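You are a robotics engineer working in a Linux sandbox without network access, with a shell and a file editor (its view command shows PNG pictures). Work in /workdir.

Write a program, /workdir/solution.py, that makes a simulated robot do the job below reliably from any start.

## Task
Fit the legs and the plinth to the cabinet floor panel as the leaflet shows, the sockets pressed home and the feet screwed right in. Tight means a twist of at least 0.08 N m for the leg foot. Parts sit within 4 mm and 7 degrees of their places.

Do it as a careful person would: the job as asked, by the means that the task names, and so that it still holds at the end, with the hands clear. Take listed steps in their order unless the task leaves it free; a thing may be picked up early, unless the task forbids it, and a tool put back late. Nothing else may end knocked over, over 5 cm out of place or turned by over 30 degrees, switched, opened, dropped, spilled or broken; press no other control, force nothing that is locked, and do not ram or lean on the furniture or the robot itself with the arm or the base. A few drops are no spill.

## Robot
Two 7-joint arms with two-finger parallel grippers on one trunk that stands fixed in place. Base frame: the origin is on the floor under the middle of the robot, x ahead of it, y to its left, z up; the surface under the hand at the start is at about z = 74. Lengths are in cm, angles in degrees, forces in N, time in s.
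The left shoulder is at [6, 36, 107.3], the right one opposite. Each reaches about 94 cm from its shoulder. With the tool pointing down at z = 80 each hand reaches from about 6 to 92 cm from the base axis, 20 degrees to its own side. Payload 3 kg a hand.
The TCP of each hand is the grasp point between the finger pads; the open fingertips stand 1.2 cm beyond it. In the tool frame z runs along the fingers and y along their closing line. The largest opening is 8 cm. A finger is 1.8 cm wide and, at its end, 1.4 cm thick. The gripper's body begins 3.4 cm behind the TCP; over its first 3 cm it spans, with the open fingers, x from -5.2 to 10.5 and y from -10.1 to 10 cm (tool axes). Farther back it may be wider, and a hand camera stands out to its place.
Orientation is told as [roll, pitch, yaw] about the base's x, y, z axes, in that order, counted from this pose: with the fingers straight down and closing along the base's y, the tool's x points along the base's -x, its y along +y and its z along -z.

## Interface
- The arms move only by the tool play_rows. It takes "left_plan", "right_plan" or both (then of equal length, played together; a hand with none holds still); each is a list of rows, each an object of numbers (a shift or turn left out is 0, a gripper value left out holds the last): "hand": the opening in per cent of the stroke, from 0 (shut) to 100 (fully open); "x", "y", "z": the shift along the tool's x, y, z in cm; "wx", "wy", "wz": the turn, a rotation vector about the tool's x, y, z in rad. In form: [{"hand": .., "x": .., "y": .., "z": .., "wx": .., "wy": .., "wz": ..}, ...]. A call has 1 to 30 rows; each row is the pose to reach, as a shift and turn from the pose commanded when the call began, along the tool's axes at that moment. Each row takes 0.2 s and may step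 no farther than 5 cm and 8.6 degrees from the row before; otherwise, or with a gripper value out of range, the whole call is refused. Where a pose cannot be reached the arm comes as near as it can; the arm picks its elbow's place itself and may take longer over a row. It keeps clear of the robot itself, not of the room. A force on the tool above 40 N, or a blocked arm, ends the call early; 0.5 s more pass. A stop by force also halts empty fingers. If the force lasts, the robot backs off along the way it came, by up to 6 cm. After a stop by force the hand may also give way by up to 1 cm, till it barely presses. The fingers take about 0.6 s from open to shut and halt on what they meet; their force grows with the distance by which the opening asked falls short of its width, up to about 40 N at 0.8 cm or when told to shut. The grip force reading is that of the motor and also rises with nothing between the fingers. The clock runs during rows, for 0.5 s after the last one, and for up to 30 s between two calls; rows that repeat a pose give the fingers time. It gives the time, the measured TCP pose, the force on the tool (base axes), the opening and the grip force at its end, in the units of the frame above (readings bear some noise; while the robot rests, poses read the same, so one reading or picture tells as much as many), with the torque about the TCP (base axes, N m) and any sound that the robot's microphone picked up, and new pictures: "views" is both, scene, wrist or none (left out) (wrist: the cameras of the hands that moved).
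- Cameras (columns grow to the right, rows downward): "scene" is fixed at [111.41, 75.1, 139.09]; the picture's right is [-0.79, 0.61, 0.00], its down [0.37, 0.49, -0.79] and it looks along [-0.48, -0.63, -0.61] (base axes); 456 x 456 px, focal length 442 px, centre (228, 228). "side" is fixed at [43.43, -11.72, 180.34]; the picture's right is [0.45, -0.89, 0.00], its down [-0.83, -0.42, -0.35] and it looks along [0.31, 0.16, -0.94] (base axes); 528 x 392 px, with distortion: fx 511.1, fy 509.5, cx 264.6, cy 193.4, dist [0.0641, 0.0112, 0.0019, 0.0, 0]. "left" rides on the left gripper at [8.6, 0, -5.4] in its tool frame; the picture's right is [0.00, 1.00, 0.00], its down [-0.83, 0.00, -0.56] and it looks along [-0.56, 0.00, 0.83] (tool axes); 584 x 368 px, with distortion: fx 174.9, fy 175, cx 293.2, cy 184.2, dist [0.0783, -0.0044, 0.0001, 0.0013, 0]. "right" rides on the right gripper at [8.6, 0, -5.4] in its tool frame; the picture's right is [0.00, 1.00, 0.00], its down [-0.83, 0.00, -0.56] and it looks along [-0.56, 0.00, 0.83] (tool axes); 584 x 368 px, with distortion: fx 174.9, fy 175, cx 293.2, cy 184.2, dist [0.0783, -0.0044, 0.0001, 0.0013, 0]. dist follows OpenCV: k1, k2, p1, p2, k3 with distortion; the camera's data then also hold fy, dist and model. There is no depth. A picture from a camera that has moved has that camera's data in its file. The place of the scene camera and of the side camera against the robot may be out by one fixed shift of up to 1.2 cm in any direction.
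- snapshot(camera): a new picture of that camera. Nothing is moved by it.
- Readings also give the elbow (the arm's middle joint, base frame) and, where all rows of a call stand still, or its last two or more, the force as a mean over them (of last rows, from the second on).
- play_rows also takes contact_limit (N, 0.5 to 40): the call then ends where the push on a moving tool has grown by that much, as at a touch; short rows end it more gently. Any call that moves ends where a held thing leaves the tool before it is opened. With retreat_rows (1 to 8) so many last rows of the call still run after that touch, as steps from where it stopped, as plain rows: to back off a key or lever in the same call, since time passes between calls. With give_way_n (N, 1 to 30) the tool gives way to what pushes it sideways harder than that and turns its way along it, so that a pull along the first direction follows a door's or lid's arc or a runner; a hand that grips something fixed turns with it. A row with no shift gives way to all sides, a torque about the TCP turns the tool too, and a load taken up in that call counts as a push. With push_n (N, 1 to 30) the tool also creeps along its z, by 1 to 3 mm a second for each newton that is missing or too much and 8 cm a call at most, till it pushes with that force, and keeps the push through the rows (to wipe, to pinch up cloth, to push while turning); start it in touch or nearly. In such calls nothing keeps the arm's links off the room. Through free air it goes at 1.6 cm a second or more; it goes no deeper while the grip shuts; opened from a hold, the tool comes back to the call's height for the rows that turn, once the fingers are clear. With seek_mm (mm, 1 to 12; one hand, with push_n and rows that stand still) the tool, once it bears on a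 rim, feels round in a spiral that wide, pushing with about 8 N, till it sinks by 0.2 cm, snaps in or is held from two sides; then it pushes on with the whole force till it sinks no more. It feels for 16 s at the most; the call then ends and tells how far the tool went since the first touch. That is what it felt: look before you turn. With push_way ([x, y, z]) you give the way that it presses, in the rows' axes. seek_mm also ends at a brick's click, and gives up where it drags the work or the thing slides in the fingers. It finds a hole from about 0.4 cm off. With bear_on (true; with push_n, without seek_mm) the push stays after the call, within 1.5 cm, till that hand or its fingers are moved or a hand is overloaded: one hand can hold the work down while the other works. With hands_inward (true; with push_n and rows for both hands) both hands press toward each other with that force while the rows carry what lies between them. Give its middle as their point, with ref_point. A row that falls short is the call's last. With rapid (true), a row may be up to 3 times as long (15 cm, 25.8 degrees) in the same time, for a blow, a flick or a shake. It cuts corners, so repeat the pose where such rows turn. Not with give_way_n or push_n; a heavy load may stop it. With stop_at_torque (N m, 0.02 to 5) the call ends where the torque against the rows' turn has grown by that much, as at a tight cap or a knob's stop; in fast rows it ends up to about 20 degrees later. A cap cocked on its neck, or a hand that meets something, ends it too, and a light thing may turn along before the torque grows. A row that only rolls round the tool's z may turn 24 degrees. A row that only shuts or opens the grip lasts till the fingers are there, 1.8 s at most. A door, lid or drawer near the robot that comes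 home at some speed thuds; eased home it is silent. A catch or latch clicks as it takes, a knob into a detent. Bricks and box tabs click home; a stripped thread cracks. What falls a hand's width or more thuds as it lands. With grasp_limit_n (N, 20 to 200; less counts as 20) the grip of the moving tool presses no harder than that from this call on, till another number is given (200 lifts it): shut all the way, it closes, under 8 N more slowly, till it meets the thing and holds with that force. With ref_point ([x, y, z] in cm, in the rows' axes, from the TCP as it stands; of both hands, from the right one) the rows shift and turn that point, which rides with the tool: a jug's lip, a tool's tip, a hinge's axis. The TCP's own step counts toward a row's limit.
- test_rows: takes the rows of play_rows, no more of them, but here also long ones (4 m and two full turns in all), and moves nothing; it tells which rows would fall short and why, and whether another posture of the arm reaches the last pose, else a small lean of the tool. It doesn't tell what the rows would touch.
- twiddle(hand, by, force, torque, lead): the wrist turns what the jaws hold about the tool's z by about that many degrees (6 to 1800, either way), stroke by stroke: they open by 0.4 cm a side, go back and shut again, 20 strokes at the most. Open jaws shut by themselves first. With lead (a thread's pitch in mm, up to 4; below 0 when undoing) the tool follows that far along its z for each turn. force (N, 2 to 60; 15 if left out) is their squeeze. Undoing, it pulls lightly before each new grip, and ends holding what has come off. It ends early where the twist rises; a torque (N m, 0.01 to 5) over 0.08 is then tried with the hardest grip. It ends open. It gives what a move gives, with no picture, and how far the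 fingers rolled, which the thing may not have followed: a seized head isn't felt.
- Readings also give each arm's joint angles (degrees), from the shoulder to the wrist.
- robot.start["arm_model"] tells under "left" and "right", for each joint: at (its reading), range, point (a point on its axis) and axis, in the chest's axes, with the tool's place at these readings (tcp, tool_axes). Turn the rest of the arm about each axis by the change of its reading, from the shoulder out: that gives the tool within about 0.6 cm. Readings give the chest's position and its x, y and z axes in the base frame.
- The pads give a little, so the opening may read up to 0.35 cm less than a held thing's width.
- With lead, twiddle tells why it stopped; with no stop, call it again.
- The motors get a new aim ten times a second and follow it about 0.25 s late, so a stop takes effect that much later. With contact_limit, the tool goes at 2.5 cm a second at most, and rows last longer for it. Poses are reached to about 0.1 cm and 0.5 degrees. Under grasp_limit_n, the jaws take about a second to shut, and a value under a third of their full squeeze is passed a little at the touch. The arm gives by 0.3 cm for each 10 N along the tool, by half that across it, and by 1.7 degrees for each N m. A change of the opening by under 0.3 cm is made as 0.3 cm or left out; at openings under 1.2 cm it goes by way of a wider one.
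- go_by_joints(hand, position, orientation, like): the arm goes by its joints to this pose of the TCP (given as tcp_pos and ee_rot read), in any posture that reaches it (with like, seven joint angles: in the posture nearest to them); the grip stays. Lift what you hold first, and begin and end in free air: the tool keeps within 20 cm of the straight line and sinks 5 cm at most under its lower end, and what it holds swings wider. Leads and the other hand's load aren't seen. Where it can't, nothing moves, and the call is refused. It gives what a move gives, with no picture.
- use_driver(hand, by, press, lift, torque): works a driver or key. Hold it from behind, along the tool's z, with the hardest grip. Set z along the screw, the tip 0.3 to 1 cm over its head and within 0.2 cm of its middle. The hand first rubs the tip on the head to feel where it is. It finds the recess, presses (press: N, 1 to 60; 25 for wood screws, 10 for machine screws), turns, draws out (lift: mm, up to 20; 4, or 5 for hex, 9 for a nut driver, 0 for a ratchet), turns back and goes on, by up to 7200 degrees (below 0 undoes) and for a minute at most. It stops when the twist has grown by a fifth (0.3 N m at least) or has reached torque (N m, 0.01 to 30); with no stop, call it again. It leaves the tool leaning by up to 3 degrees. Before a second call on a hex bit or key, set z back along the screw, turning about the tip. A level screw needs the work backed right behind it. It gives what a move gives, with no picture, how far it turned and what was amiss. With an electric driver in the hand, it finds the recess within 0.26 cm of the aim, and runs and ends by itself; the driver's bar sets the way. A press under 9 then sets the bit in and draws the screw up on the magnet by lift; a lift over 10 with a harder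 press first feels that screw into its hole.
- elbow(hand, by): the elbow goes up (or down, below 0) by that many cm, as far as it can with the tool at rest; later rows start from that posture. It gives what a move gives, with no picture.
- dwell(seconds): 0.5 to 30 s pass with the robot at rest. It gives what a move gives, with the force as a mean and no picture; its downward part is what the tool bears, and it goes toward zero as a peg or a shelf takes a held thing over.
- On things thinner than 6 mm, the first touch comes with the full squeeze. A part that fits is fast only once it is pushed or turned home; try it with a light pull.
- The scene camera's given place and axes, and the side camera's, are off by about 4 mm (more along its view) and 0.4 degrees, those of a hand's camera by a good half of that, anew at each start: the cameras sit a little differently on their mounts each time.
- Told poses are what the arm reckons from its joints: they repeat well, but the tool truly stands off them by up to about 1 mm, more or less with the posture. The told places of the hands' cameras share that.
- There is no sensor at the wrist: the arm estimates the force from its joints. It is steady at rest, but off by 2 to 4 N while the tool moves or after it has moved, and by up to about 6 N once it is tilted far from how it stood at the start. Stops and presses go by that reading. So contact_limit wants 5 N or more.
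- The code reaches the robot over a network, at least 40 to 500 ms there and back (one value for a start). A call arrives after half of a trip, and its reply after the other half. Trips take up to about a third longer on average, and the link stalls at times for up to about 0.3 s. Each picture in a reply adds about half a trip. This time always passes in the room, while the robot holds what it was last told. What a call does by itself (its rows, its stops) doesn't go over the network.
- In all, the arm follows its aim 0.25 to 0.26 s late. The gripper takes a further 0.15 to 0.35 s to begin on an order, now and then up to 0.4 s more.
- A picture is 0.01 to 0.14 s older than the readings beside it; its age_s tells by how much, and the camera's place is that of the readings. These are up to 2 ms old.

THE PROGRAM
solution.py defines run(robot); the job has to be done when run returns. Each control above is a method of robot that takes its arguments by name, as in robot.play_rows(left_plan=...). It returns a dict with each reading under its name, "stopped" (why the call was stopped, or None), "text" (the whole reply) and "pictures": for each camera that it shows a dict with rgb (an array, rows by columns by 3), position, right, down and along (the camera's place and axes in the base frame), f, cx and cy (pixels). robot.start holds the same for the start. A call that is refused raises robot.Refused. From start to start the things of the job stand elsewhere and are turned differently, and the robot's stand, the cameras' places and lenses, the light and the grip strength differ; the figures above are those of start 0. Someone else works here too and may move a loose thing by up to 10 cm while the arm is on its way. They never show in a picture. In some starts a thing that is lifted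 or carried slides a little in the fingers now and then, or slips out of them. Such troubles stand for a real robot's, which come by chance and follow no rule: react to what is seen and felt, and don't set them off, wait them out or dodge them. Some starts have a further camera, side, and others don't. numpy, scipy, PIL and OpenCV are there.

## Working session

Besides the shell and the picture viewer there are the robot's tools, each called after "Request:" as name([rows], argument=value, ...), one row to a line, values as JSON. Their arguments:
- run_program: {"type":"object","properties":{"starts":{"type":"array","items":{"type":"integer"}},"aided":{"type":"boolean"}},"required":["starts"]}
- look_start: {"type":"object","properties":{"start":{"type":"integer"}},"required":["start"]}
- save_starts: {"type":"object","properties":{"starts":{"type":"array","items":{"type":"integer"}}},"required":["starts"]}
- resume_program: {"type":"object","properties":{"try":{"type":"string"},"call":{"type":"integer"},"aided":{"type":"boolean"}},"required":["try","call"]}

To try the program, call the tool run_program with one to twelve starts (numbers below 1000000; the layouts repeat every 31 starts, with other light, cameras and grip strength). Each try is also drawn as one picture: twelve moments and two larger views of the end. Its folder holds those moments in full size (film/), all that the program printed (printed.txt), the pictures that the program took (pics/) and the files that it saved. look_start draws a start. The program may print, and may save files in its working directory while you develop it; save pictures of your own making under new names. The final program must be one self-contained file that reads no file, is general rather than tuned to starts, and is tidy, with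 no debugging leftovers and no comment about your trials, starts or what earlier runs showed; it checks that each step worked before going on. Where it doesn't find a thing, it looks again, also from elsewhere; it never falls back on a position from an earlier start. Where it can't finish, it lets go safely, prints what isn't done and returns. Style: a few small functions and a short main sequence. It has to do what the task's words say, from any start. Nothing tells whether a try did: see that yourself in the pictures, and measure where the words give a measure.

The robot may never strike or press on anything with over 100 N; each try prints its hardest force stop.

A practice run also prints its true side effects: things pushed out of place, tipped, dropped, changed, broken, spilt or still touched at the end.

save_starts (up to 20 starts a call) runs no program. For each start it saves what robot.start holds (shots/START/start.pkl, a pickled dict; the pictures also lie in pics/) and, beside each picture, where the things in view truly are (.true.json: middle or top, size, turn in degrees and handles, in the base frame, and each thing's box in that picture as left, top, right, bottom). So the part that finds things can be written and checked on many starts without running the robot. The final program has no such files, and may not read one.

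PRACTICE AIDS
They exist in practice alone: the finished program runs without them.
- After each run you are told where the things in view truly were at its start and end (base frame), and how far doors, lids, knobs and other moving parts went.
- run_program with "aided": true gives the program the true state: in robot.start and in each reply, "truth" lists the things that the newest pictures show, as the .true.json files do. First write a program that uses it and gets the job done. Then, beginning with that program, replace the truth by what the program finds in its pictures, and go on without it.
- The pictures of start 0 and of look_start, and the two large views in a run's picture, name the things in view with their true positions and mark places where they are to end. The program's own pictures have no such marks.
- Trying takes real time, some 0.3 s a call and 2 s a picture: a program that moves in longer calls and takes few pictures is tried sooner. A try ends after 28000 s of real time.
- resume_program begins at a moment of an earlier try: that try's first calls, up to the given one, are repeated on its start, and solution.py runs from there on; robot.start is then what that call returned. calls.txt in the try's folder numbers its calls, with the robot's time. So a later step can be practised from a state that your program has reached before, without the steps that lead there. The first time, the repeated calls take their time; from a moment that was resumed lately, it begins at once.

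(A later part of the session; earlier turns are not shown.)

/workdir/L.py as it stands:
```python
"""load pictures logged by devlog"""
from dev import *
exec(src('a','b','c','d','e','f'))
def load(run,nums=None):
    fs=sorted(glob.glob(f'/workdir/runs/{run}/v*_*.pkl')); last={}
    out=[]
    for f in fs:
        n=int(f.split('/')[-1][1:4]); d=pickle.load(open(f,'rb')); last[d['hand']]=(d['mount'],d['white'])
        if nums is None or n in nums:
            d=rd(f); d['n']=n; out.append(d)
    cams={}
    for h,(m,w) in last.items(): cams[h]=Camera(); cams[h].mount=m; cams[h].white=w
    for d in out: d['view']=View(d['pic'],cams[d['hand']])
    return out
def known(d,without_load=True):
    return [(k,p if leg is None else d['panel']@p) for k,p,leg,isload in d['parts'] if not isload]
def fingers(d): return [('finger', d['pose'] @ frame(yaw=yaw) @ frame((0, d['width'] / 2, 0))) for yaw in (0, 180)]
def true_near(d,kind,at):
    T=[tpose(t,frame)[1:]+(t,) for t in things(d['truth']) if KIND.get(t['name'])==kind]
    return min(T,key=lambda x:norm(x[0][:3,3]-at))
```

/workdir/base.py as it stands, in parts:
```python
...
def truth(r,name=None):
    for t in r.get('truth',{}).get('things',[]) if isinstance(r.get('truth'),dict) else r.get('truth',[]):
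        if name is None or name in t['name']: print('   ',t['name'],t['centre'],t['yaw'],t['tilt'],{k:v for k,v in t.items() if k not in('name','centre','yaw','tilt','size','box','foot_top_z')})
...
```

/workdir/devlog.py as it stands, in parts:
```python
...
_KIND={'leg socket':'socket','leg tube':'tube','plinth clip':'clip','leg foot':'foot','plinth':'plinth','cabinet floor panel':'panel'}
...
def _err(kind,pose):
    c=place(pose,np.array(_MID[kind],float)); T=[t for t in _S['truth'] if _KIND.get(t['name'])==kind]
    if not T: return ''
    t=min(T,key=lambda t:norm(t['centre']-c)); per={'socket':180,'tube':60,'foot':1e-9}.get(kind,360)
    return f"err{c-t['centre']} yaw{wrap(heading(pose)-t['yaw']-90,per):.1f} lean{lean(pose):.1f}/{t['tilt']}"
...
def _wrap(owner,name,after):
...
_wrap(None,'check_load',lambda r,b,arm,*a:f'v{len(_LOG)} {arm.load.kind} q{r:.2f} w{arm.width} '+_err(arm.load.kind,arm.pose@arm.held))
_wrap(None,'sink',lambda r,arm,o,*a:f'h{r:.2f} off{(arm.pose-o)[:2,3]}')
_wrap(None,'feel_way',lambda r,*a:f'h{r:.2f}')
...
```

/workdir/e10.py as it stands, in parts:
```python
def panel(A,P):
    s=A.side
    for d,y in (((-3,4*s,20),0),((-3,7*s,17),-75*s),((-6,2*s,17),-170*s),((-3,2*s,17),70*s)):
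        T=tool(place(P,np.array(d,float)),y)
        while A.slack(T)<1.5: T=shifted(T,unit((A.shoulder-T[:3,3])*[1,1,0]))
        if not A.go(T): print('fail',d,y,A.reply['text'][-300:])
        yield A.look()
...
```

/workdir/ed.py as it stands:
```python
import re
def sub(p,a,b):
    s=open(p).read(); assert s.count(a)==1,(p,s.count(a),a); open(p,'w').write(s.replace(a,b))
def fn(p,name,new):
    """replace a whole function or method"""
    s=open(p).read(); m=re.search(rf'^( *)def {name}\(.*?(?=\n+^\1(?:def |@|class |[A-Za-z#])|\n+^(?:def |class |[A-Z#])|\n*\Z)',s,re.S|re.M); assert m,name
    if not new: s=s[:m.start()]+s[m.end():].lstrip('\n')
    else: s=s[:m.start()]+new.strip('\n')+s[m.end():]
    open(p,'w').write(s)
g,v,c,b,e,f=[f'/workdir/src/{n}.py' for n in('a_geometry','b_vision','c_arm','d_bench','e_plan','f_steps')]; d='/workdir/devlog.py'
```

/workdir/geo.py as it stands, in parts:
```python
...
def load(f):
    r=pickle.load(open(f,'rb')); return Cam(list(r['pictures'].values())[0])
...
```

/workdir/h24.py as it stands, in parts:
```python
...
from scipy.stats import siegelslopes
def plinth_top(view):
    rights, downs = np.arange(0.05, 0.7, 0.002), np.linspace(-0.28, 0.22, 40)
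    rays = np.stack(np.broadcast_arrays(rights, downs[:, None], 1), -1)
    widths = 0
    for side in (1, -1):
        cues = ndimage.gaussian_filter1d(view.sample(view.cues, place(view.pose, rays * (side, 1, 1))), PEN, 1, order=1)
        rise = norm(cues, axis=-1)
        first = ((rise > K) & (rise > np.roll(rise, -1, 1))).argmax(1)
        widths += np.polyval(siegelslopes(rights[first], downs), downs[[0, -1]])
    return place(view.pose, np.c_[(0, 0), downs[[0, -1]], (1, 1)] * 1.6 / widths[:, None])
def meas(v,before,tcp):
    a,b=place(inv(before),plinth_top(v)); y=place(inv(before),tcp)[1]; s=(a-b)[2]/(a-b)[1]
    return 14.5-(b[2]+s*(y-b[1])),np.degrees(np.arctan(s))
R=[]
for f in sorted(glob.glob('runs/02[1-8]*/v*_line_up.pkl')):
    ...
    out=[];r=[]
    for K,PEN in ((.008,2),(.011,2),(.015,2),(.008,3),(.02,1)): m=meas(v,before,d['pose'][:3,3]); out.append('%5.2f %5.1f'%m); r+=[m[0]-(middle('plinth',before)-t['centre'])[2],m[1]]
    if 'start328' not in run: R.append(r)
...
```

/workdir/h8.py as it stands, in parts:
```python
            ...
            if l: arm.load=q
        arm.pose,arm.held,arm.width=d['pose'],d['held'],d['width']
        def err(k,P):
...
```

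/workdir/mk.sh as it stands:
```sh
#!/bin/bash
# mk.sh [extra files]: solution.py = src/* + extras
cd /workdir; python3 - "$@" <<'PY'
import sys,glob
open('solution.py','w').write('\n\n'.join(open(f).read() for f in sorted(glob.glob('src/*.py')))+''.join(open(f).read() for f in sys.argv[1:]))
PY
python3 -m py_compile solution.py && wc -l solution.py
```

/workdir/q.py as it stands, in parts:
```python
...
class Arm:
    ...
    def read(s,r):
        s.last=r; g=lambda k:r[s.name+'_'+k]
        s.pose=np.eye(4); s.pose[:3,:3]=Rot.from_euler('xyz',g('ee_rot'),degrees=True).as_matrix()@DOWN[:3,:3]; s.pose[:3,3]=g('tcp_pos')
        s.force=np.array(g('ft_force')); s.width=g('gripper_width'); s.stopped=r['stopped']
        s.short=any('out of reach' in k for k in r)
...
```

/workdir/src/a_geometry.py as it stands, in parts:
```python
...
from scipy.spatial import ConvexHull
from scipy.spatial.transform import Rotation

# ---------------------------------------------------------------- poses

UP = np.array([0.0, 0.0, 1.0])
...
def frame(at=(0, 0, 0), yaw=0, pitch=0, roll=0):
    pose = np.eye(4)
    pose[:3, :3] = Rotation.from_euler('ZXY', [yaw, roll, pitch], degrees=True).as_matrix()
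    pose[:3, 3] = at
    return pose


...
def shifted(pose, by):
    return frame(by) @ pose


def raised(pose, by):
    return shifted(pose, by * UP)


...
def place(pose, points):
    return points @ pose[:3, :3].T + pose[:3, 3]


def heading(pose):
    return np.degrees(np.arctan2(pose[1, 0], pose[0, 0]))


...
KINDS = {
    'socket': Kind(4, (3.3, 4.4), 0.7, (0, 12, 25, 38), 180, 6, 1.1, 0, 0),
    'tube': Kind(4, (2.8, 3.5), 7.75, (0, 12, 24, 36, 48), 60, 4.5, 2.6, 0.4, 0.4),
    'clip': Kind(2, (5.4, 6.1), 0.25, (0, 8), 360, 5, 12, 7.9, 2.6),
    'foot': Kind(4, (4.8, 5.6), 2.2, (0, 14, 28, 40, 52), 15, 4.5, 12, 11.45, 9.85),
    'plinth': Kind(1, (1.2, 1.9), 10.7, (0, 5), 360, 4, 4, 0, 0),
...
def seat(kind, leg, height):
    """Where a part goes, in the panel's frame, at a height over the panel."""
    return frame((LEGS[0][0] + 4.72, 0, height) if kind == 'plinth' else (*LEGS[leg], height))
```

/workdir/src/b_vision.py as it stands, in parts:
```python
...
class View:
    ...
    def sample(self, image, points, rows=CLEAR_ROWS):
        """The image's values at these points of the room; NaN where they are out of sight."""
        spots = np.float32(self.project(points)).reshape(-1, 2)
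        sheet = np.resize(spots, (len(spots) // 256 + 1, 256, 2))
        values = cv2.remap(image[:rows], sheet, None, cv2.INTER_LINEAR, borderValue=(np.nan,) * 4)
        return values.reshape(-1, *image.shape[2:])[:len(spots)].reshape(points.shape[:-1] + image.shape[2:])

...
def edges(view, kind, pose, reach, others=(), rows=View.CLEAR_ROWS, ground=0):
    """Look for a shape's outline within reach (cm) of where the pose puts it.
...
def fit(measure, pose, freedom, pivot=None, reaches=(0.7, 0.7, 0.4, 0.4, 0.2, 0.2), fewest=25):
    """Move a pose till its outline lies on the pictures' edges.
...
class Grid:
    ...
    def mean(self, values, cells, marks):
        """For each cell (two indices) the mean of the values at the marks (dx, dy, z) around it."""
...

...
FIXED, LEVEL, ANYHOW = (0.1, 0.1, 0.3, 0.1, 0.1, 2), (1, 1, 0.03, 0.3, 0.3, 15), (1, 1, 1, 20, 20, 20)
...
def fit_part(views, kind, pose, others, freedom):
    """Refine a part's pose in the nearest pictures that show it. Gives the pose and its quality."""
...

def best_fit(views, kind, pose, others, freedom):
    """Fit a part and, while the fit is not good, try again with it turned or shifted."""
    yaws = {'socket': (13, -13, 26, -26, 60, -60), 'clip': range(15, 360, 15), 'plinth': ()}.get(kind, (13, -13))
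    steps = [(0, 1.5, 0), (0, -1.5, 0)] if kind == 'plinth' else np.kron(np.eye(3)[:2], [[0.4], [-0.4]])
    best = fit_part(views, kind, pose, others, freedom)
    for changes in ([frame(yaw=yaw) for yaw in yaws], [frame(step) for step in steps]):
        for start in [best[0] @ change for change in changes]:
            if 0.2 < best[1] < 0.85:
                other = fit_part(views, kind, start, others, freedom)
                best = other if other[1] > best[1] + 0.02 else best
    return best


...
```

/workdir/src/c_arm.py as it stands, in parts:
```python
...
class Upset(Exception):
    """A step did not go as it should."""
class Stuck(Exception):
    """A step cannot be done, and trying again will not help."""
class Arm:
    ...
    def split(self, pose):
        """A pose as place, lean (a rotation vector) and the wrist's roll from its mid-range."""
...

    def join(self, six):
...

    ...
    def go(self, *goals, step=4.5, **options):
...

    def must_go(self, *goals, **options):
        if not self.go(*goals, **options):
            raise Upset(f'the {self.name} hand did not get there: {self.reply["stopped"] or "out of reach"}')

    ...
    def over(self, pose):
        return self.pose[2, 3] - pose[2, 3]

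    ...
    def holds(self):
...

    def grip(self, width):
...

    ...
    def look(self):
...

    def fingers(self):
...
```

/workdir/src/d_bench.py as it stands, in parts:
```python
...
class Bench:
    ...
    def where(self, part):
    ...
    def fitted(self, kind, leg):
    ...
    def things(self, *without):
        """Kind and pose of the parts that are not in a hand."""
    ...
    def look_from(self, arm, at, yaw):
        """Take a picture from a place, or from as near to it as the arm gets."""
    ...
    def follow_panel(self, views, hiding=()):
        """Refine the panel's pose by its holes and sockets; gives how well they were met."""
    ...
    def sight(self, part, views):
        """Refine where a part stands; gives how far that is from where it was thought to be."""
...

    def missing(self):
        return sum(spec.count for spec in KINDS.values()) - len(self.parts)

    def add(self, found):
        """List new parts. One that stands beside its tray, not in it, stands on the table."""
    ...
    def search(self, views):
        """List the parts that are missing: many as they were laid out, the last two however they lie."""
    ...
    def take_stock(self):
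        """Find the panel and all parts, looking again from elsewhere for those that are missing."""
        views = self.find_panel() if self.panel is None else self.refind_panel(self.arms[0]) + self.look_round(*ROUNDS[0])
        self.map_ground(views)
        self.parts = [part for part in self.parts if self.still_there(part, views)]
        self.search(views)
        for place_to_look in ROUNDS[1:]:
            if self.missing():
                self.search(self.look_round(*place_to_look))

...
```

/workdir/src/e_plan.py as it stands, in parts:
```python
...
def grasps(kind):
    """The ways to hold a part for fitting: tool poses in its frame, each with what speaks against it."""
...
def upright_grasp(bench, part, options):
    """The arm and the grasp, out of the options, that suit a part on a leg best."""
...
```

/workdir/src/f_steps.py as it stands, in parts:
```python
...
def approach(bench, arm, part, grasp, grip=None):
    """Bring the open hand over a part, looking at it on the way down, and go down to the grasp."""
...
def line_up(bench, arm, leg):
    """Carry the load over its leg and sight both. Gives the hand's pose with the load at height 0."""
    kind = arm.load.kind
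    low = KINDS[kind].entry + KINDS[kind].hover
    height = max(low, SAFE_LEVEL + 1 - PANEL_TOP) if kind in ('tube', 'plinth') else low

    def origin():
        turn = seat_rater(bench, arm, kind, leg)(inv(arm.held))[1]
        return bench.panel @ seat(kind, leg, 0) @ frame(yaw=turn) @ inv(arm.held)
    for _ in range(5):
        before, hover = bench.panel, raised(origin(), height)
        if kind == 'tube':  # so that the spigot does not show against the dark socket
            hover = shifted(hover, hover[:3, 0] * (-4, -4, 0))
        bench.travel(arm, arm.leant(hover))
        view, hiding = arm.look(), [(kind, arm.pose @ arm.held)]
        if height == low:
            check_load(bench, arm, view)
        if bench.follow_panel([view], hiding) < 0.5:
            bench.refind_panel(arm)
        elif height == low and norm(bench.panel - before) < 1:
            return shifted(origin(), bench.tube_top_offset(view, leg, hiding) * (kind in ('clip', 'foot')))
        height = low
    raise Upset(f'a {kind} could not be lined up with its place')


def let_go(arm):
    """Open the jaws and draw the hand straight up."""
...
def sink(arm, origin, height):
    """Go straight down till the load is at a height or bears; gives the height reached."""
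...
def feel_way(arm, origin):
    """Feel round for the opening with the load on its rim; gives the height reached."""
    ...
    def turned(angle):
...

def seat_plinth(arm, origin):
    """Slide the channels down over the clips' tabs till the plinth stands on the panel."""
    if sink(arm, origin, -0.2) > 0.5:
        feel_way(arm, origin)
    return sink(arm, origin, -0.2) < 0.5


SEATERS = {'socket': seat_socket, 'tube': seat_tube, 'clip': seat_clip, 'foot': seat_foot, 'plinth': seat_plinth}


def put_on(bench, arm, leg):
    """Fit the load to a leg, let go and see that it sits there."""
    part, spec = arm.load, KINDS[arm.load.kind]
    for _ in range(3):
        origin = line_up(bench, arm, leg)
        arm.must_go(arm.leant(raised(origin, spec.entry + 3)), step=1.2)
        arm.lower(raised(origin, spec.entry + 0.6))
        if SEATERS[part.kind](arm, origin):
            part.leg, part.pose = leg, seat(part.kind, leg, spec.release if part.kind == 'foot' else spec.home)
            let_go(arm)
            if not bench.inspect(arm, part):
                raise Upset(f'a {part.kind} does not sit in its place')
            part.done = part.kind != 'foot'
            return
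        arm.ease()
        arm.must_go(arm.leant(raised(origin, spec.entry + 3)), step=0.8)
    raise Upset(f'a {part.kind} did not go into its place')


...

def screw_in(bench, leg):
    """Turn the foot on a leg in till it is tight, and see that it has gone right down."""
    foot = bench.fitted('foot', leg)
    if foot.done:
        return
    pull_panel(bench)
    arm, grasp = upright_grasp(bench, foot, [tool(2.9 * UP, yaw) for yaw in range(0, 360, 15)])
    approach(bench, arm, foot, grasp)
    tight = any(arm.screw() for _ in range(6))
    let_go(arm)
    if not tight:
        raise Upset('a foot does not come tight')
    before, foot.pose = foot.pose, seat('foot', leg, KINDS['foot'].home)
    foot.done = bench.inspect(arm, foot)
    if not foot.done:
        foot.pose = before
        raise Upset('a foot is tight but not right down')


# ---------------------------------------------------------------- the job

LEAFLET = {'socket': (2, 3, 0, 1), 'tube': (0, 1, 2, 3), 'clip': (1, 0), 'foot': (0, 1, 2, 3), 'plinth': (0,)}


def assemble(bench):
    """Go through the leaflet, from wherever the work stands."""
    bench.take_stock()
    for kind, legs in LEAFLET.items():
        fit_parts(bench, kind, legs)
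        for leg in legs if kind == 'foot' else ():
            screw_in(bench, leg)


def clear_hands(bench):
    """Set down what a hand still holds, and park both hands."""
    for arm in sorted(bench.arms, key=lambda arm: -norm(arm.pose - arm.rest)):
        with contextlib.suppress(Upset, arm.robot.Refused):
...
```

```bash
cd /workdir && python3 - <<'EOF'
s=open('h24.py').read()
s=s.replace("        first = ((rise > K)","        NO.append(np.median(rise[:, :30])); first = ((rise > K[0]+K[1]*np.median(rise[:, :30]))")
s=s.replace('((.008,2),(.011,2),(.015,2),(.008,3),(.02,1))','(((.011,0),2),((.007,3),2),((.005,4),2),((.004,6),2),((.006,5),2))').replace('R=[]\n','R=[];NO=[]\n')
s+="print(np.percentile(NO,[0,10,50,90,100])*1000)\n"
open('h24.py','w').write(s)
EOF
python3 h24.py
```

```text
028_start328 113 true dz 2.63 dy -0.05 tilt 0 lean 0.4 |  3.01   2.5 |  3.05   3.0 |  3.05   3.0 |  3.05   3.0 |  3.05   3.0
028_start328 114 true dz 2.44 dy -1.93 tilt 16 lean 0.3 |  2.97  17.4 |  2.94  17.2 |  2.94  17.2 |  2.92  17.1 |  2.92  17.1
028_start328 115 true dz 2.32 dy -1.27 tilt 9 lean 2.0 |  2.87  12.8 |  2.90  13.2 |  2.90  13.2 |  3.00  14.3 |  2.91  13.4
028_start328 116 true dz 2.43 dy -1.29 tilt 10 lean 0.2 |  3.18  14.0 |  3.11  13.5 |  3.11  13.5 |  3.08  13.2 |  3.10  13.4
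028_start328 117 true dz 2.51 dy 0.17 tilt 3 lean 1.9 |  2.80  -0.7 |  2.85   0.4 |  2.85   0.4 |  2.86   0.6 |  2.86   0.6
028_start328 118 true dz 2.52 dy 0.09 tilt 2 lean 0.4 |  2.71  -2.7 |  2.83  -1.0 |  2.83  -1.1 |  2.31  -6.1 |  2.31  -6.1
028_start328 135 true dz -0.02 dy -0.03 tilt 4 lean 4.0 |  0.42  -2.1 |  0.14   0.1 |  0.07   0.7 |  0.00   1.3 |  0.00   1.3
028_start328 136 true dz -0.14 dy 0.01 tilt 0 lean 0.1 |  0.03   0.1 | -0.14   1.5 | -0.14   1.5 | -0.19   2.0 | -0.19   2.0
028_start330 115 true dz -0.01 dy 0.07 tilt 0 lean 0.4 |  0.33   1.7 |  0.33   1.7 |  0.33   1.7 |  0.30   1.5 |  0.20   0.7
36 [ 0.08 -0.1   0.08 -0.09  0.08 -0.05  0.07 -0.15  0.07 -0.18] [0.09 0.71 0.09 0.68 0.1  0.67 0.09 0.69 0.09 0.67] [0.34 2.01 0.34 2.01 0.34 2.01 0.32 2.01 0.21 2.01]
[0.85 1.04 2.04 2.93 3.17]
```

```bash
cd /workdir && for r in runs/02[1-8]*; do awk '/next_move plinth/{p=1} p&&/sink|feel_way/{printf "%s %s%s %s| ",$3,$4,$5,$6} END{if(p)print FILENAME}' $r/log.txt; done | cut -c1-200; python3 - <<'EOF'
import pickle,glob
F=set()
for f in glob.glob('/workdir/runs/02[4-8]*/v001*.pkl')+glob.glob('/workdir/runs/02[4-8]*/v007*.pkl'):
    p=pickle.load(open(f,'rb'))['pic']; F.add((round(p['f']),round(p['cx']),round(p['cy'])))
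print(sorted(F))
EOF
grep -h "inspect True clip" runs/02[4-8]*/log.txt | head -3; grep -h "sits.*clip [01]" runs/02[4-8]*/log.txt | sed -E 's/.*q([0-9.]+).*yaw(\S+).*/\2/' | sort -n | tr '\n' ' '
```

```text
sink h-0.15off[-0.03 -0.08]| sink h-0.19off[-0.01 -0.04]| runs/021_start14/log.txt
sink h-0.07off[-0.01 0.02]| sink h-0.07off[0.01 0.02]| runs/021_start5/log.txt
sink h-0.09off[-0.01 -0.05]| sink h-0.09off[-0.01 -0.03]| runs/021_start9/log.txt
sink h-0.15off[0.03 0.06]| sink h-0.15off[0.03 0.07]| runs/024_start13/log.txt
sink h-0.07off[ 0.04| sink h-0.08off[ 0.04| runs/024_start16/log.txt
sink h-0.04off[0.07 0.04]| sink h-0.04off[0.09 0.04]| runs/024_start19/log.txt
sink h-0.01off[0.02 0.| sink h-0.01off[0.03 0.| runs/024_start3/log.txt
sink h-0.07off[0.02 0.06]| sink h-0.07off[0.04 0.06]| runs/027_start311/log.txt
sink h-0.10off[-0.01 -0.07]| sink h-0.11off[-0.01 -0.07]| runs/027_start314/log.txt
sink h-0.09off[ 0.02| sink h-0.09off[ 0.02| runs/027_start316/log.txt
sink h-0.08off[-0.06 -0.01]| sink h-0.08off[-0.04 0.| runs/027_start321/log.txt
sink h-0.01off[0.02 0.02]| sink h-0.01off[0.04 0.01]| runs/027_start322/log.txt
sink h-0.07off[0.05 0.04]| sink h-0.07off[0.05 0.06]| runs/027_start325/log.txt
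sink h5.06off[-0.01 0.08]| feel_way h4.71 | sink h4.72off[-0.46 0.41]| sink h4.16off[0.19 0.27]| feel_way h3.35 | sink h3.37off[0.3 0.73]| sink h3.31off[ 0.06| feel_way h2.34 | sink h2.34off[0.03 0.52
sink h1.69off[ 0.03| feel_way h-0.21 | sink h-0.21off[0.08 0.21]| runs/028_start330/log.txt
sink h-0.11off[ 0.04| sink h-0.15off[ 0.03| runs/028_start331/log.txt
sink h-0.11off[0.06 0.08]| sink h-0.11off[0.06 0.08]| runs/028_start332/log.txt
sink h-0.14off[ 0.05| sink h-0.18off[ 0.05| runs/028_start333/log.txt
sink h-0.06off[0.06 0.05]| sink h-0.06off[0.05 0.05]| runs/028_start334/log.txt
[(175, 293, 184)]
742s #333 inspect True clip 1 tube[75.1  0.9 82. ]y-32t0 clip[76.   0.9 79.1]y-93t0 socket[75.1  0.9 76.6]y-91t0
778s #351 inspect True clip 0 tube[75.3 18.5 82. ]y-90t0 clip[76.2 18.5 79.1]y-90t0 socket[75.3 18.5 76.5]y89t0
542s #273 inspect True clip 1 tube[73.3 -1.8 82. ]y-94t0 clip[74.1 -1.8 79.1]y-91t0 socket[73.3 -1.8 76.6]y86t0
-49.1 -5.8 -4.5 -3.5 -3.3 -3.2 -2.6 -2.6 -2.6 -2.6 -2.6 -2.6 -2.6 -2.5 -2.5 -2.5 -2.5 -2.2 -1.6 -1.6 -1.6 -1.6 -1.6 -1.6 -1.6 -1.5 -1.5 -1.5 -1.5 -1.5 -1.3 -1.2 -1.2 -1.1 -1.1 -1.0 -0.8 -0.8 -0.8 -0.7 -0.7 -0.7 -0.7 -0.7 -0.7 -0.7 -0.7 -0.6 -0.4 -0.4 -0.3 -0.3 -0.2 -0.2 -0.2 -0.2 0.2 0.2 0.2 0.4 0.4 0.5 0.5 0.6 0.8 1.0 1.1 1.2 2.3 2.3 2.3 2.3 2.3 2.3 2.3 2.3 2.4 5.7 45.9 
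```

```bash
cd /workdir && for f in runs/02[4-8]*/log.txt; do python3 - $f <<'EOF'
import sys,re
L=open(sys.argv[1]).read().split('\n')
for i,l in enumerate(L):
    m=re.search(r'sits v\d+ clip [01] .*yaw(\S+)',l)
    if m and 3<abs(float(m[1]))<10 and 'inspect' in L[i+1]:
        j=max(k for k in range(i) if 'next_move' in L[k])
        print(sys.argv[1]); print('\n'.join(re.sub(r' +',' ',x)[:170] for x in L[j:i+1] if 'travel' not in x))
EOF
done
```

```text
runs/024_start19/log.txt
1013s #422 next_move clip [81.49 42.48 76.43] -> leg 0 left tilt 8 cost 1.0
1020s #425 sight v101 moved 0.08 err[-0.02 0.15 0.03] yaw-0.9 lean0.0/0
1024s #427 sight v102 moved 0.01 err[-0.02 0.16 0.03] yaw-0.7 lean0.0/0
1031s #430 grip {} [82.23, 42.25, 78.02] F [-1.2, -0.4, 0.9] w 5.74 
1036s #433 check_load v103 clip q0.67 w5.74 err[ 0.06 0.22 -0.01] yaw-0.2 lean0.1/0
1036s #433 follow_panel v103 q0.98 err[0.03 0.21 0. ] yaw-0.0 lean0.0/0
1042s #436 sink h10.47 off[-0.01 -0.06]
1044s #437 sink h7.88 off[-0.01 -0.05]
1046s #438 grip {} [77.83, 17.69, 85.25] F [-0.5, -1.1, 1.2] w 7.16 
1048s #440 follow_panel v104 q0.88 err[0. 0.2 0. ] yaw-0.2 lean0.0/0
1048s #440 sits v104 clip 0 q0.79 err[0.06 0.15 0. ] yaw-3.2 lean0.0/0
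runs/027_start316/log.txt
512s #270 next_move clip [80.86 32.13 76.4 ] -> leg 1 left tilt 8 cost 0.8
523s #275 sight v62 moved 0.05 err[-0.01 0.15 0. ] yaw0.1 lean0.0/0
526s #277 sight v63 moved 0.05 err[-0.03 0.1 0.01] yaw-0.3 lean0.0/0
533s #280 grip {} [81.73, 32.07, 78.01] F [-1.6, -0.1, 1.2] w 5.75 
537s #283 check_load v64 clip q0.68 w5.75 err[ 0.11 -0.52 -0.37] yaw1.2 lean0.5/1
537s #283 follow_panel v64 q0.84 err[-0.02 0.16 0.01] yaw-0.5 lean0.0/0
545s #286 go {'contact_limit': 8} [77.8, 2.55, 89.42] F [-0.2, 0.1, 1.3] w 5.75 row 6 (left hand): dF; the commanded pose 
546s #287 go {'contact_limit': 8} [77.84, 2.57, 89.42] F [-0.7, 1.0, 0.9] w 5.75 row 4 (left hand): dF; the commanded pose 
546s #287 sink h11.71 off[ 0.11 -0.02]
564s #288 press {'push_n': 8, 'seek_mm': 6} [78.36, 2.64, 89.48] F [-3.8, 1.3, 8.0] w 5.75 {'the left tool went since the first touch': [0.57, 0.08, 0.08]}
564s #288 feel_way h11.77
568s #292 check_load v65 clip q0.62 w5.75 err[ 0.11 -0.57 -0.27] yaw0.6 lean0.1/1
568s #292 follow_panel v65 q0.81 err[-0. 0.1 0.01] yaw-0.4 lean0.0/0
576s #295 go {'contact_limit': 8} [77.83, 2.56, 89.39] F [-1.7, -0.2, 2.0] w 5.75 row 6 (left hand): dF; the commanded pose 
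577s #296 go {'contact_limit': 8} [77.78, 2.65, 89.41] F [-0.2, -1.5, 2.7] w 5.75 row 3 (left hand): dF; the commanded pose 
577s #296 sink h11.69 off[0.04 0.08]
594s #297 press {'push_n': 8, 'seek_mm': 6} [77.2, 2.77, 89.52] F [2.1, -0.2, 8.5] w 5.75 {'the left tool went since the first touch': [-0.56, 0.14, 0.13]}
594s #297 feel_way h11.80
599s #301 check_load v66 clip q0.69 w5.75 err[ 0.15 -0.38 -0.22] yaw0.6 lean0.4/1
599s #301 follow_panel v66 q0.83 err[-0.02 0.12 0.01] yaw-0.5 lean0.0/0
606s #304 go {'contact_limit': 8} [77.82, 2.36, 89.36] F [-0.9, 1.4, 1.9] w 5.75 row 6 (left hand): dF; the commanded pose 
608s #305 go {'contact_limit': 8} [77.74, 2.31, 89.29] F [-0.4, 0.1, 1.0] w 5.75 row 3 (left hand): dF; the commanded pose 
608s #305 sink h11.58 off[ 0.02 -0.02]
620s #306 press {'push_n': 8, 'seek_mm': 6} [77.87, 2.32, 84.56] F [-0.5, -1.2, 0.8] w 5.75 row 10 (left hand): it sank and bears agai {'the left tool went since the firs
620s #306 feel_way h6.85
621s #307 sink h7.89 off[ 0.12 -0.01]
623s #308 grip {} [77.89, 2.33, 85.61] F [-1.5, 0.5, -0.9] w 7.15 
625s #310 follow_panel v67 q0.88 err[-0.01 0.1 0.01] yaw-0.5 lean0.0/0
625s #310 sits v67 clip 1 q0.87 err[0.05 0.04 0.01] yaw-3.5 lean0.0/0
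runs/027_start321/log.txt
419s #248 next_move clip [80.44 29.95 76.4 ] -> leg 1 left tilt 8 cost 0.8
430s #253 sight v60 moved 0.08 err[ 0.11 0.12 -0. ] yaw-0.9 lean0.0/0
432s #255 sight v61 moved 0.10 err[0.11 0.03 0. ] yaw-0.7 lean0.0/0
438s #258 grip {} [81.29, 29.96, 77.97] F [-1.1, -1.2, 0.3] w 5.75 
442s #261 check_load v62 clip q0.90 w5.75 err[ 0.08 -0.12 -0.08] yaw-0.3 lean0.2/0
442s #261 follow_panel v62 q0.85 err[0.04 0.04 0. ] yaw-0.3 lean0.0/0
448s #264 sink h10.43 off[-0.05 0.05]
450s #265 sink h8.00 off[-0.01 0.03]
452s #266 grip {} [76.53, -0.12, 85.42] F [-0.8, -0.8, -0.3] w 7.15 
453s #268 follow_panel v63 q0.87 err[0.01 0.18 0. ] yaw-0.3 lean0.0/0
453s #268 sits v63 clip 1 q0.84 err[0.03 0.04 0. ] yaw-3.3 lean0.0/0
runs/027_start325/log.txt
416s #240 next_move clip [79.94 29.08 76.4 ] -> leg 1 left tilt 0 cost 0.6
427s #245 sight v60 moved 0.03 err[-0.11 0.13 -0. ] yaw-0.6 lean0.0/0
429s #247 sight v61 moved 0.03 err[-0.09 0.14 0. ] yaw-0.3 lean0.0/0
436s #250 grip {} [80.85, 29.12, 77.78] F [0.2, 1.3, -0.5] w 5.75 
440s #253 check_load v62 clip q0.75 w5.75 err[0.01 0.22 0.09] yaw-0.2 lean0.5/1
440s #253 follow_panel v62 q0.83 err[-0.06 0.01 0. ] yaw-0.3 lean0.0/0
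446s #256 go {'contact_limit': 8} [76.16, -0.18, 88.65] F [0.9, -0.9, 0.7] w 5.75 row 6 (left hand): dF; the commanded pose 
447s #257 go {'contact_limit': 8} [76.16, -0.21, 88.65] F [-0.2, 0.1, 0.4] w 5.75 row 3 (left hand): dF; the commanded pose 
447s #257 sink h11.57 off[0.02 0.05]
452s #258 press {'push_n': 8, 'seek_mm': 6} [76.05, -0.16, 87.93] F [1.7, -0.5, -0.9] w 5.75 row 10 (left hand): it sank and bears agai {'the left tool went since the fir
452s #258 feel_way h10.85
453s #259 go {'contact_limit': 8} [76.07, -0.14, 87.84] F [2.1, -0.4, -0.2] w 5.75 row 3 (left hand): dF; the commanded pose 
453s #259 sink h10.76 off[-0.07 0.12]
455s #260 press {'push_n': 10, 'give_way_n': 3} [76.17, -0.11, 87.8] F [2.0, 1.0, 11.5] w 5.75 
458s #262 grip {} [76.14, -0.11, 87.79] F [0.7, 1.1, -1.1] w 7.15 
459s #264 follow_panel v63 q0.88 err[-0.05 0.07 0. ] yaw-0.3 lean0.0/0
459s #264 sits v63 clip 1 q0.60 err[-0.07 0.18 0. ] yaw5.7 lean0.0/0
runs/028_start332/log.txt
560s #266 next_move clip [75.85 33.19 76.39] -> leg 1 left tilt 0 cost 0.5
574s #271 sight v62 moved 0.02 err[-0.08 0.01 -0.01] yaw-1.0 lean0.0/0
577s #273 sight v63 moved 0.01 err[-0.07 0.01 -0. ] yaw-0.6 lean0.0/0
586s #276 grip {} [76.76, 33.15, 77.86] F [-0.5, 1.3, -0.1] w 5.76 
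591s #279 check_load v64 clip q0.84 w5.76 err[-0.05 0.01 0.03] yaw-0.4 lean0.3/0
591s #279 follow_panel v64 q0.87 err[ 0. -0.16 -0. ] yaw-0.6 lean0.0/0
597s #282 sink h10.52 off[-0.04 0.01]
600s #283 sink h7.84 off[-0. -0.04]
602s #284 grip {} [77.07, 3.42, 85.13] F [-0.5, 0.4, 0.0] w 7.16 
604s #286 follow_panel v65 q0.90 err[ 0.01 -0.15 -0. ] yaw-0.5 lean0.0/0
604s #286 sits v65 clip 1 q0.78 err[-0.01 -0.13 -0. ] yaw-4.5 lean0.0/0
runs/028_start334/log.txt
502s #255 next_move clip [78.48 37.11 76.4 ] -> leg 1 left tilt 0 cost 0.7
514s #260 sight v58 moved 0.05 err[-0.1 0.13 0. ] yaw-0.0 lean0.0/0
517s #262 sight v59 moved 0.03 err[-0.1 0.11 0.01] yaw0.5 lean0.0/0
524s #265 grip {} [79.3, 36.81, 77.86] F [0.0, -2.1, -0.5] w 5.75 
528s #268 check_load v60 clip q0.88 w5.75 err[-0.03 0.09 -0.01] yaw1.0 lean0.2/0
528s #268 follow_panel v60 q0.88 err[-0.03 0.19 0. ] yaw0.3 lean0.0/0
535s #271 go {'contact_limit': 8} [77.61, 6.66, 89.08] F [-0.8, -0.1, 0.1] w 5.75 row 5 (left hand): dF; the commanded pose 
536s #272 go {'contact_limit': 8} [77.52, 6.71, 89.03] F [-1.7, -0.5, 1.0] w 5.75 row 3 (left hand): dF; the commanded pose 
536s #272 sink h11.77 off[-0.04 -0.04]
549s #273 press {'push_n': 8, 'seek_mm': 6} [77.19, 6.96, 88.16] F [0.2, -0.4, -0.1] w 5.75 row 10 (left hand): it sank and bears agai {'the left tool went since the firs
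549s #273 feel_way h10.90
551s #274 go {'contact_limit': 8} [77.26, 6.88, 87.9] F [-0.8, -1.0, -1.4] w 5.75 row 4 (left hand): dF; the commanded pose 
552s #275 go {'contact_limit': 8} [77.24, 6.95, 87.6] F [0.3, -1.0, 0.1] w 5.75 row 3 (left hand): dF; the commanded pose 
554s #276 go {'contact_limit': 8} [77.27, 6.98, 86.61] F [0.1, -1.5, -1.4] w 5.75 row 7 (left hand): dF; the commanded pose 
556s #277 go {'contact_limit': 8} [77.2, 6.95, 86.26] F [1.4, -0.1, 1.4] w 5.75 row 4 (left hand): dF; the commanded pose 
558s #278 go {'contact_limit': 8} [77.28, 6.97, 86.28] F [2.3, -0.6, 2.1] w 5.75 row 3 (left hand): dF; the commanded pose 
558s #278 sink h9.02 off[-0.28 0.22]
559s #279 press {'push_n': 10, 'give_way_n': 3} [77.34, 6.84, 86.21] F [2.7, -1.8, 9.2] w 5.75 
563s #282 grip {} [77.17, 7.0, 86.14] F [0.8, 0.3, 0.1] w 7.16 
565s #284 follow_panel v61 q0.87 err[-0.04 0.14 0. ] yaw0.2 lean0.0/0
565s #284 sits v61 clip 1 q0.66 err[-0.05 0.07 0. ] yaw-5.8 lean0.0/0
```

```bash
cd /workdir && cat > h27.py <<'EOF'
"""clip heading against the panel: after the drop, before and after the plinth"""
import glob,re,sys,numpy as np
for r in sorted(glob.glob('runs/'+(sys.argv[1] if len(sys.argv)>1 else '02[4-8]')+'*')):
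    log=open(r+'/log.txt').read(); m=re.findall(r'#(\d+) next_move plinth',log); 
    if not m: continue
    c=max(map(int,re.findall(r'#(\d+) inspect True clip',log))); p=int(m[0])
    seq={}
    for l in open(r+'/truth.txt'):
        n,t,rest=l.split(' ',2); T=eval(rest); P=[x for x in T if x[0]=='panel']
        if int(n)<c or not P: continue
        for x in T:
            if x[0]=='clip' and abs(x[1][2]-79.1)<.3: seq.setdefault(x[1][1]>P[0][1][1],[]).append((int(n),round((x[2]-P[0][2]+180)%360-180,1)))
    print(r,[(s[0][1],[y for n,y in s if n<=p+14][-1],s[-1][1],'seen after' if s[-1][0]>p+15 else '') for s in seq.values()])
EOF
python3 h27.py
```

```text
runs/024_start13 [(-1.0, -2.0, 0.0, 'seen after'), (-1.0, 1.0, 0.0, 'seen after')]
runs/024_start16 [(0.0, 0.0, 0.0, 'seen after'), (-1.0, 0.0, 0.0, 'seen after')]
runs/024_start19 [(3.0, 6.0, 1.0, 'seen after'), (-1.0, 0.0, 2.0, 'seen after')]
runs/024_start3 [(1.0, 1.0, 0.0, 'seen after'), (-1.0, 0.0, 0.0, 'seen after')]
runs/027_start311 [(1.0, 1.0, -1.0, 'seen after'), (1.0, 0.0, 0.0, 'seen after')]
runs/027_start314 [(0.0, 0.0, 0.0, 'seen after'), (1.0, 1.0, 0.0, 'seen after')]
runs/027_start316 [(1.0, 3.0, 0.0, 'seen after'), (3.0, 4.0, 0.0, 'seen after')]
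runs/027_start321 [(0.0, 1.0, 0.0, 'seen after'), (3.0, 4.0, 0.0, 'seen after')]
runs/027_start322 [(0.0, 1.0, -2.0, 'seen after'), (0.0, 2.0, 0.0, 'seen after')]
runs/027_start325 [(0.0, 0.0, 0.0, 'seen after'), (-6.0, -6.0, -1.0, 'seen after')]
runs/028_start328 [(2.0, 1.0, 49.0, 'seen after'), (1.0, 1.0, -46.0, 'seen after')]
runs/028_start330 [(1.0, 1.0, -4.0, 'seen after'), (1.0, 0.0, -4.0, 'seen after')]
runs/028_start331 [(1.0, 1.0, -3.0, 'seen after'), (-1.0, 0.0, -4.0, 'seen after')]
runs/028_start332 [(0.0, 4.0, -2.0, 'seen after'), (4.0, 5.0, -2.0, 'seen after')]
runs/028_start333 [(0.0, 1.0, 0.0, 'seen after'), (-1.0, 0.0, 0.0, 'seen after')]
runs/028_start334 [(3.0, 5.0, 0.0, 'seen after'), (6.0, 7.0, 0.0, 'seen after')]
```

```bash
cd /workdir && cat > h28.py <<'EOF'
"""final plinth place in the panel's frame, and the error budget"""
import glob,re,sys,numpy as np
for r in sorted(glob.glob('runs/'+(sys.argv[1] if len(sys.argv)>1 else '02[14-8]')+'*')):
    log=open(r+'/log.txt').read()
    if 'inspect True plinth' not in log: continue
    T=eval(open(r+'/truth.txt').readlines()[-1].split(' ',2)[2]); P=[x for x in T if x[0]=='panel'][0]; L=[x for x in T if x[0]=='plinth'][0]
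    a=np.radians(P[2]+90); d=np.subtract(L[1],P[1])
    t=log[log.rindex('next_move plinth'):]
    E=lambda p:re.findall(p+r'.*?err\[(.*?)\]',t)
    print(r[5:],'x %.2f y %.2f z %.2f yaw %.0f'%(d[0]*np.cos(a)+d[1]*np.sin(a),-d[0]*np.sin(a)+d[1]*np.cos(a),L[1][2],L[2]-P[2]),'| sight y',[e.split()[1] for e in E('sight')],'load',E('check_load')[-1].split()[1],'panel',E('follow_panel')[-2].split()[1], re.findall(r'sink \S+ off\[(.*?)\]',t)[-1].split()[1], re.findall('leg 0 (\S+ tilt \d)',t)[0])
EOF
python3 h28.py
```

```text
024_start13 x 11.71 y -0.17 z 83.00 yaw 0 | sight y ['-0.14', '-0.08'] load -0.16 panel -0.18 0.07 left tilt 0
024_start16 x 11.80 y 0.00 z 83.10 yaw 0 | sight y ['0.05', '0.06'] load -0.01 panel 0.08 -0.02 left tilt 0
024_start19 x 11.74 y 0.24 z 83.00 yaw 1 | sight y ['0.16', '0.19'] load 0.02 panel 0.21 0.04 left tilt 5
024_start3 x 11.70 y 0.00 z 83.10 yaw 0 | sight y ['0.02', '0.07'] load -0.01 panel 0.07 0. left tilt 5
027_start311 x 11.80 y -0.11 z 83.00 yaw 0 | sight y ['-0.13', '-0.07'] load -0.03 panel -0.12 0.06 left tilt 0
027_start314 x 11.70 y -0.11 z 83.00 yaw 0 | sight y ['-0.08', '-0.08'] load -0.05 panel -0.02 -0.07 left tilt 0
027_start316 x 11.74 y -0.02 z 83.10 yaw 0 | sight y ['0.07', '0.13'] load 0.2 panel 0.01 -0.03 left tilt 0
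027_start321 x 11.71 y -0.01 z 83.00 yaw 0 | sight y ['0.06', '0.1'] load 0.14 panel 0.18 0. left tilt 5
027_start322 x 11.75 y -0.16 z 83.00 yaw 0 | sight y ['-0.05', '-0.04'] load -0.03 panel -0.12 0.01 left tilt 0
027_start325 x 11.80 y -0.01 z 83.00 yaw 0 | sight y ['0.', '0.06'] load 0.08 panel 0. 0.06 left tilt 5
028_start328 x 11.81 y -0.19 z 83.00 yaw -1 | sight y ['0.02', '-0.01'] load -0.02 panel -0.08 -0.06 left tilt 5
028_start330 x 11.79 y -0.42 z 83.00 yaw -1 | sight y ['-0.05', '-0.01'] load 0.33 panel -0.13 0.21 left tilt 0
028_start331 x 11.77 y -0.28 z 83.10 yaw 0 | sight y ['-0.1', '-0.12'] load 0.11 panel -0.27 -0.05 left tilt 0
028_start332 x 11.80 y -0.31 z 83.10 yaw 0 | sight y ['-0.', '0.03'] load 0.06 panel -0.17 0.08 left tilt 0
028_start333 x 11.70 y -0.10 z 83.10 yaw 0 | sight y ['0.01', '0.04'] load 0.02 panel -0.03 -0.02 left tilt 5
028_start334 x 11.71 y 0.09 z 83.00 yaw 0 | sight y ['0.26', '0.25'] load 0.14 panel 0.14 0.05 left tilt 0/workdir/h28.py:10: SyntaxWarning: invalid escape sequence '\S'
  print(r[5:],'x %.2f y %.2f z %.2f yaw %.0f'%(d[0]*np.cos(a)+d[1]*np.sin(a),-d[0]*np.sin(a)+d[1]*np.cos(a),L[1][2],L[2]-P[2]),'| sight y',[e.split()[1] for e in E('sight')],'load',E('check_load')[-1].split()[1],'panel',E('follow_panel')[-2].split()[1], re.findall(r'sink \S+ off\[(.*?)\]',t)[-1].split()[1], re.findall('leg 0 (\S+ tilt \d)',t)[0])
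```

```bash
cd /workdir && cp -r src src_v4
python3 - <<'EOF'
from ed import *
sub(g,"from scipy.spatial.transform import Rotation\n","from scipy.spatial.transform import Rotation\nfrom scipy.stats import siegelslopes\n")
sub(v,'''def best_fit(''','''def plinth_top(view):
    """Two points on the middle line of a held plinth's top face, ranged by how wide that looks."""
    rights, downs = np.arange(0.05, 0.7, 0.002), np.linspace(-0.28, 0.22, 40)
    rays = np.stack(np.broadcast_arrays(rights, downs[:, None], 1), -1)
    widths = 0
    for side in (1, -1):
        cues = view.sample(view.cues, place(view.pose, rays * (side, 1, 1)), rows=330)
        rise = norm(ndimage.gaussian_filter1d(cues, 2, axis=1, order=1), axis=-1)
        peaks = (rise > 0.005 + 4 * np.median(rise[:, :30])) & (rise > np.roll(rise, -1, 1))
        widths += np.polyval(siegelslopes(rights[peaks.argmax(1)], downs), downs[[0, -1]])
    return place(view.pose, np.c_[(0, 0), downs[[0, -1]], (1, 1)] * 1.6 / widths[:, None])


def best_fit(''')
sub(c,'''raise Upset(f'the {self.name} hand did not get there: {self.reply["stopped"] or "out of reach"}')''',
'''why = str(self.reply['stopped'] or 'out of reach').split(';')[0]
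            raise Upset(f'the {self.name} hand did not get there: {why}')''')
sub(b,'''    def missing(self):''','''    def askew(self, clip, views):
        """Whether a fitted clip has swung round on its tube."""
        poses = [self.where(clip) @ frame(yaw=yaw) for yaw in range(0, 360, 15)]
        scores = [fit_part(views, 'clip', pose, self.things(clip), FIXED)[1] for pose in poses]
        return max(scores) > scores[0] + 0.07

    def plinth_offset(self, arm, plinth):
        """How far the fitted plinth stands off the panel's middle, seen from behind with both ends in sight."""
        views = [self.look_from(arm, place(self.panel, np.array([x, 0, 23])), heading(self.panel)) for x in (5, 9)]
        if self.follow_panel(views) < 0.6:
            raise Upset('the panel is not where it was')
        pose, quality = fit_part(views, 'plinth', self.where(plinth), self.things(plinth), (0.1, 1, 0.05, 0.1, 0.1, 1))
        if quality < 0.45:
            raise Upset('the plinth is not where it was')
        return (inv(self.panel) @ pose)[1, 3]

    def missing(self):''')
sub(b,'''        self.search(views)
        for place_to_look''','''        for clip in filter(None, (self.fitted('clip', leg) for leg in (0, 1))):
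            clip.done = not self.askew(clip, views)
        self.search(views)
        for place_to_look''')
fn(f,'check_load','''
def check_plinth(arm, view):
    """See that the plinth has not slid down or tipped in the jaws; the camera looks along its top."""
    sags = 14.5 - place(inv(arm.pose @ arm.held), plinth_top(view))[:, 2]
    arm.held = arm.held @ frame(-np.clip(sags.mean(), -0.5, 3) * UP)
    if sags.max() > 0.9:
        raise Upset('the plinth has slid in the jaws')


def check_load(bench, arm, view):
    """Measure how the part sits in the jaws, where it may have slid down or aside, or turned."""
    kind, before = arm.load.kind, arm.pose @ arm.held
    others = bench.things() + arm.fingers()

    def best(shape, starts, freedom, pivot, reaches=(0.4, 0.3, 0.2, 0.2)):
        def measure(at, reach):
            return [edges(view, shape, at, reach, others + [(kind, at)] * (shape != kind), rows=330)]
        return max((fit(measure, start, freedom, pivot, reaches, fewest=12) for start in starts),
                   key=lambda found: found[1] - 0.05 * norm((before - found[0])[:3, 3]))
    jaws = frame(arm.pose[:3, 3], heading(arm.pose @ frame(yaw=90)) - 90)
    play, slides = (0.06, 0.03, 0.3, 0.1, 0.7, 0.2), np.arange(0, 2.5, 0.3)
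    pose, quality = best(kind, [raised(before, -slid) for slid in slides[::2]], play, jaws)
    if quality < 0.7:
        starts = [shifted(before, aside * jaws[:3, 0] - slid * UP) for aside in np.arange(-1, 1.1, 0.25) for slid in slides]
        other = best(kind, starts, (0.12, *play[1:]), jaws, (0.2, 0.15, 0.1, 0.1))
        pose, quality = other if other[1] > quality + 0.2 * (kind != 'clip') else (pose, quality)
    if kind == 'socket':
        other = best(kind, [before @ frame(yaw=turn) for turn in range(-30, 31, 5)], (*play[:5], 3), jaws)
        pose, quality = other if other[1] > quality + 0.1 else (pose, quality)
    if kind == 'tube':
        pose = raised(pose, (before - pose)[2, 3])
        starts = [raised(pose, -slid) @ frame(yaw=turn) for slid in slides[::2] for turn in range(0, 60, 12)]
        end = best('spigot', starts, (0.1, 0.1, 0.3, 0, 0, 8), None)[0]
        pose = raised(pose, (end - pose)[2, 3]) @ frame(yaw=heading(end) - heading(pose))
    if quality > 0.5:
        arm.held = inv(arm.pose) @ pose
    return quality
''')
sub(f,'''        view, hiding = arm.look(), [(kind, arm.pose @ arm.held)]
        if height == low:
            check_load(bench, arm, view)
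''','''        view, hiding = arm.look(), [(kind, arm.pose @ arm.held)]
        if not arm.holds():
            raise Upset(f'a {kind} has slipped out of the jaws')
        if kind == 'plinth':
            check_plinth(arm, view)
        elif height == low:
            check_load(bench, arm, view)
''')
fn(f,'seat_plinth','''
def seat_plinth(arm, origin):
    """Slide the channels down over the clips' tabs till the plinth stands on the panel.

    What is met above the channels' mouths is not felt round on, for that would turn the clips.
    """
    if 0.7 < sink(arm, origin, -0.7) < 2.7:
        feel_way(arm, origin)
        sink(arm, origin, -0.7)
    return arm.over(origin) < 0.7
''')
sub(f,"part.done = part.kind != 'foot'","part.done = part.kind not in FINISHERS")
sub(f,'''    foot = bench.fitted('foot', leg)
    if foot.done:
        return
''','')
sub(f,'''def screw_in(bench, leg):
    """Turn the foot on a leg in till''','''def screw_in(bench, foot):
    """Turn a foot in till''')
sub(f,"foot.pose, seat('foot', leg, KINDS","foot.pose, seat('foot', foot.leg, KINDS")
sub(f,'''        raise Upset('a foot is tight but not right down')
''','''        raise Upset('a foot is tight but not right down')


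def centre_plinth(bench, plinth):
    """Shift the plinth along, its clips swinging with it, till its ends are flush with the panel's sides."""
    arm, grasp = upright_grasp(bench, plinth, [grasp for grasp, _ in grasps('plinth')])
    for _ in range(5):
        offset = bench.plinth_offset(arm, plinth)
        plinth.done = abs(offset) < 0.16
        if plinth.done:
            return
        approach(bench, arm, plinth, grasp)
        arm.grip(0)
        arm.go(shifted(arm.pose, -offset * bench.panel[:3, 1]), step=0.1)
        let_go(arm)
    raise Stuck('the plinth does not come to the middle')


FINISHERS = {'foot': screw_in, 'plinth': centre_plinth}
''')
sub(f,'''        for leg in legs if kind == 'foot' else ():
            screw_in(bench, leg)
''','''        for part in (bench.fitted(kind, leg) for leg in legs):
            if kind in FINISHERS and not part.done:
                FINISHERS[kind](bench, part)
''')
sub(d,"_wrap(None,'sink',","""_wrap(None,'check_plinth',lambda r,arm,*a:f'v{len(_LOG)} w{arm.width} '+_err('plinth',arm.pose@arm.held))
def _toff():
    T=_S['truth']; P=[t for t in T if _KIND.get(t['name'])=='panel']; L=[t for t in T if t['name']=='plinth']; S=[t['centre'] for t in T if _KIND.get(t['name']) in('socket','tube','foot') and P and t['centre'][0]>P[0]['centre'][0]]
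    if not(P and L): return ''
    w=frame(yaw=P[0]['yaw']+90)[:3,1]
    return f"true {w@(np.array(L[0]['centre'])-P[0]['centre']):.2f} by legs({len(S)}) {w@(np.array(L[0]['centre'])-np.mean(S,0)):.2f} clips {[t['yaw']-P[0]['yaw'] for t in T if _KIND.get(t['name'])=='clip']}"
_wrap(Bench,'plinth_offset',lambda r,*a:f'v{len(_LOG)} {r:.2f} '+_toff())
_wrap(Bench,'askew',lambda r,*a:f'{r}')
_wrap(None,'sink',""")
EOF
sed -i "s/arm.pose,arm.held,arm.width=d\['pose'\],d\['held'\],d\['width'\]/arm.pose,arm.held,arm.width=d['pose'],d['held'],d['width']\n        if d['load']=='plinth' or d['load'] not in os.environ.get('K',d['load'] or '').split() or not KINDS[d['load']].grip[0]<d['width']: continue/" h8.py
./mk.sh devlog.py; K=socket python3 h8.py 028_start328 028_start330 028_start331 028_start332 028_start333 028_start334 027_start311 027_start314 027_start316 027_start321 027_start322 027_start325; grep "check_load.*socket" runs/028_start328/log.txt | cut -c1-100
```

```text
1526 solution.py
028_start328 37 load socket 0.63 [-0.01  0.11  0.06 11.86]
028_start328 38 load socket 0.61 [-0.04  0.16  0.11 10.85]
028_start331 28 load socket 0.91 [ 0.25 -0.13 -0.18 -0.8 ]
028_start331 32 load socket 0.91 [-0.03 -0.39 -0.05 -0.48]
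('load', 'socket') 51 q min/mean 0.56 0.83 rms [0.08 0.11 0.06 2.67]
126s #59 check_load v20 socket q0.77 w3.6 err[ 0.04 -0.04  0.03] yaw0.1 lean0.3/0
191s #97 check_load v28 socket q0.70 w3.6 err[ 0.05  0.04 -0.08] yaw-0.4 lean0.4/0
224s #117 check_load v32 socket q0.96 w4.08 err[-0.04 -0.26  0.01] yaw0.5 lean0.1/0
260s #138 check_load v36 socket q0.64 w4.04 err[ 0.03 -0.01  0.01] yaw8.2 lean0.6/0
356s #162 check_load v37 socket q0.63 w4.0 err[-0.01  0.11  0.06] yaw11.9 lean0.3/2
451s #186 check_load v38 socket q0.46 w3.9 err[-0.04  0.16  0.03] yaw16.6 lean0.2/2
707s #270 check_load v55 socket q0.78 w3.6 err[-0.07  0.04  0.08] yaw-0.4 lean0.4/1
```

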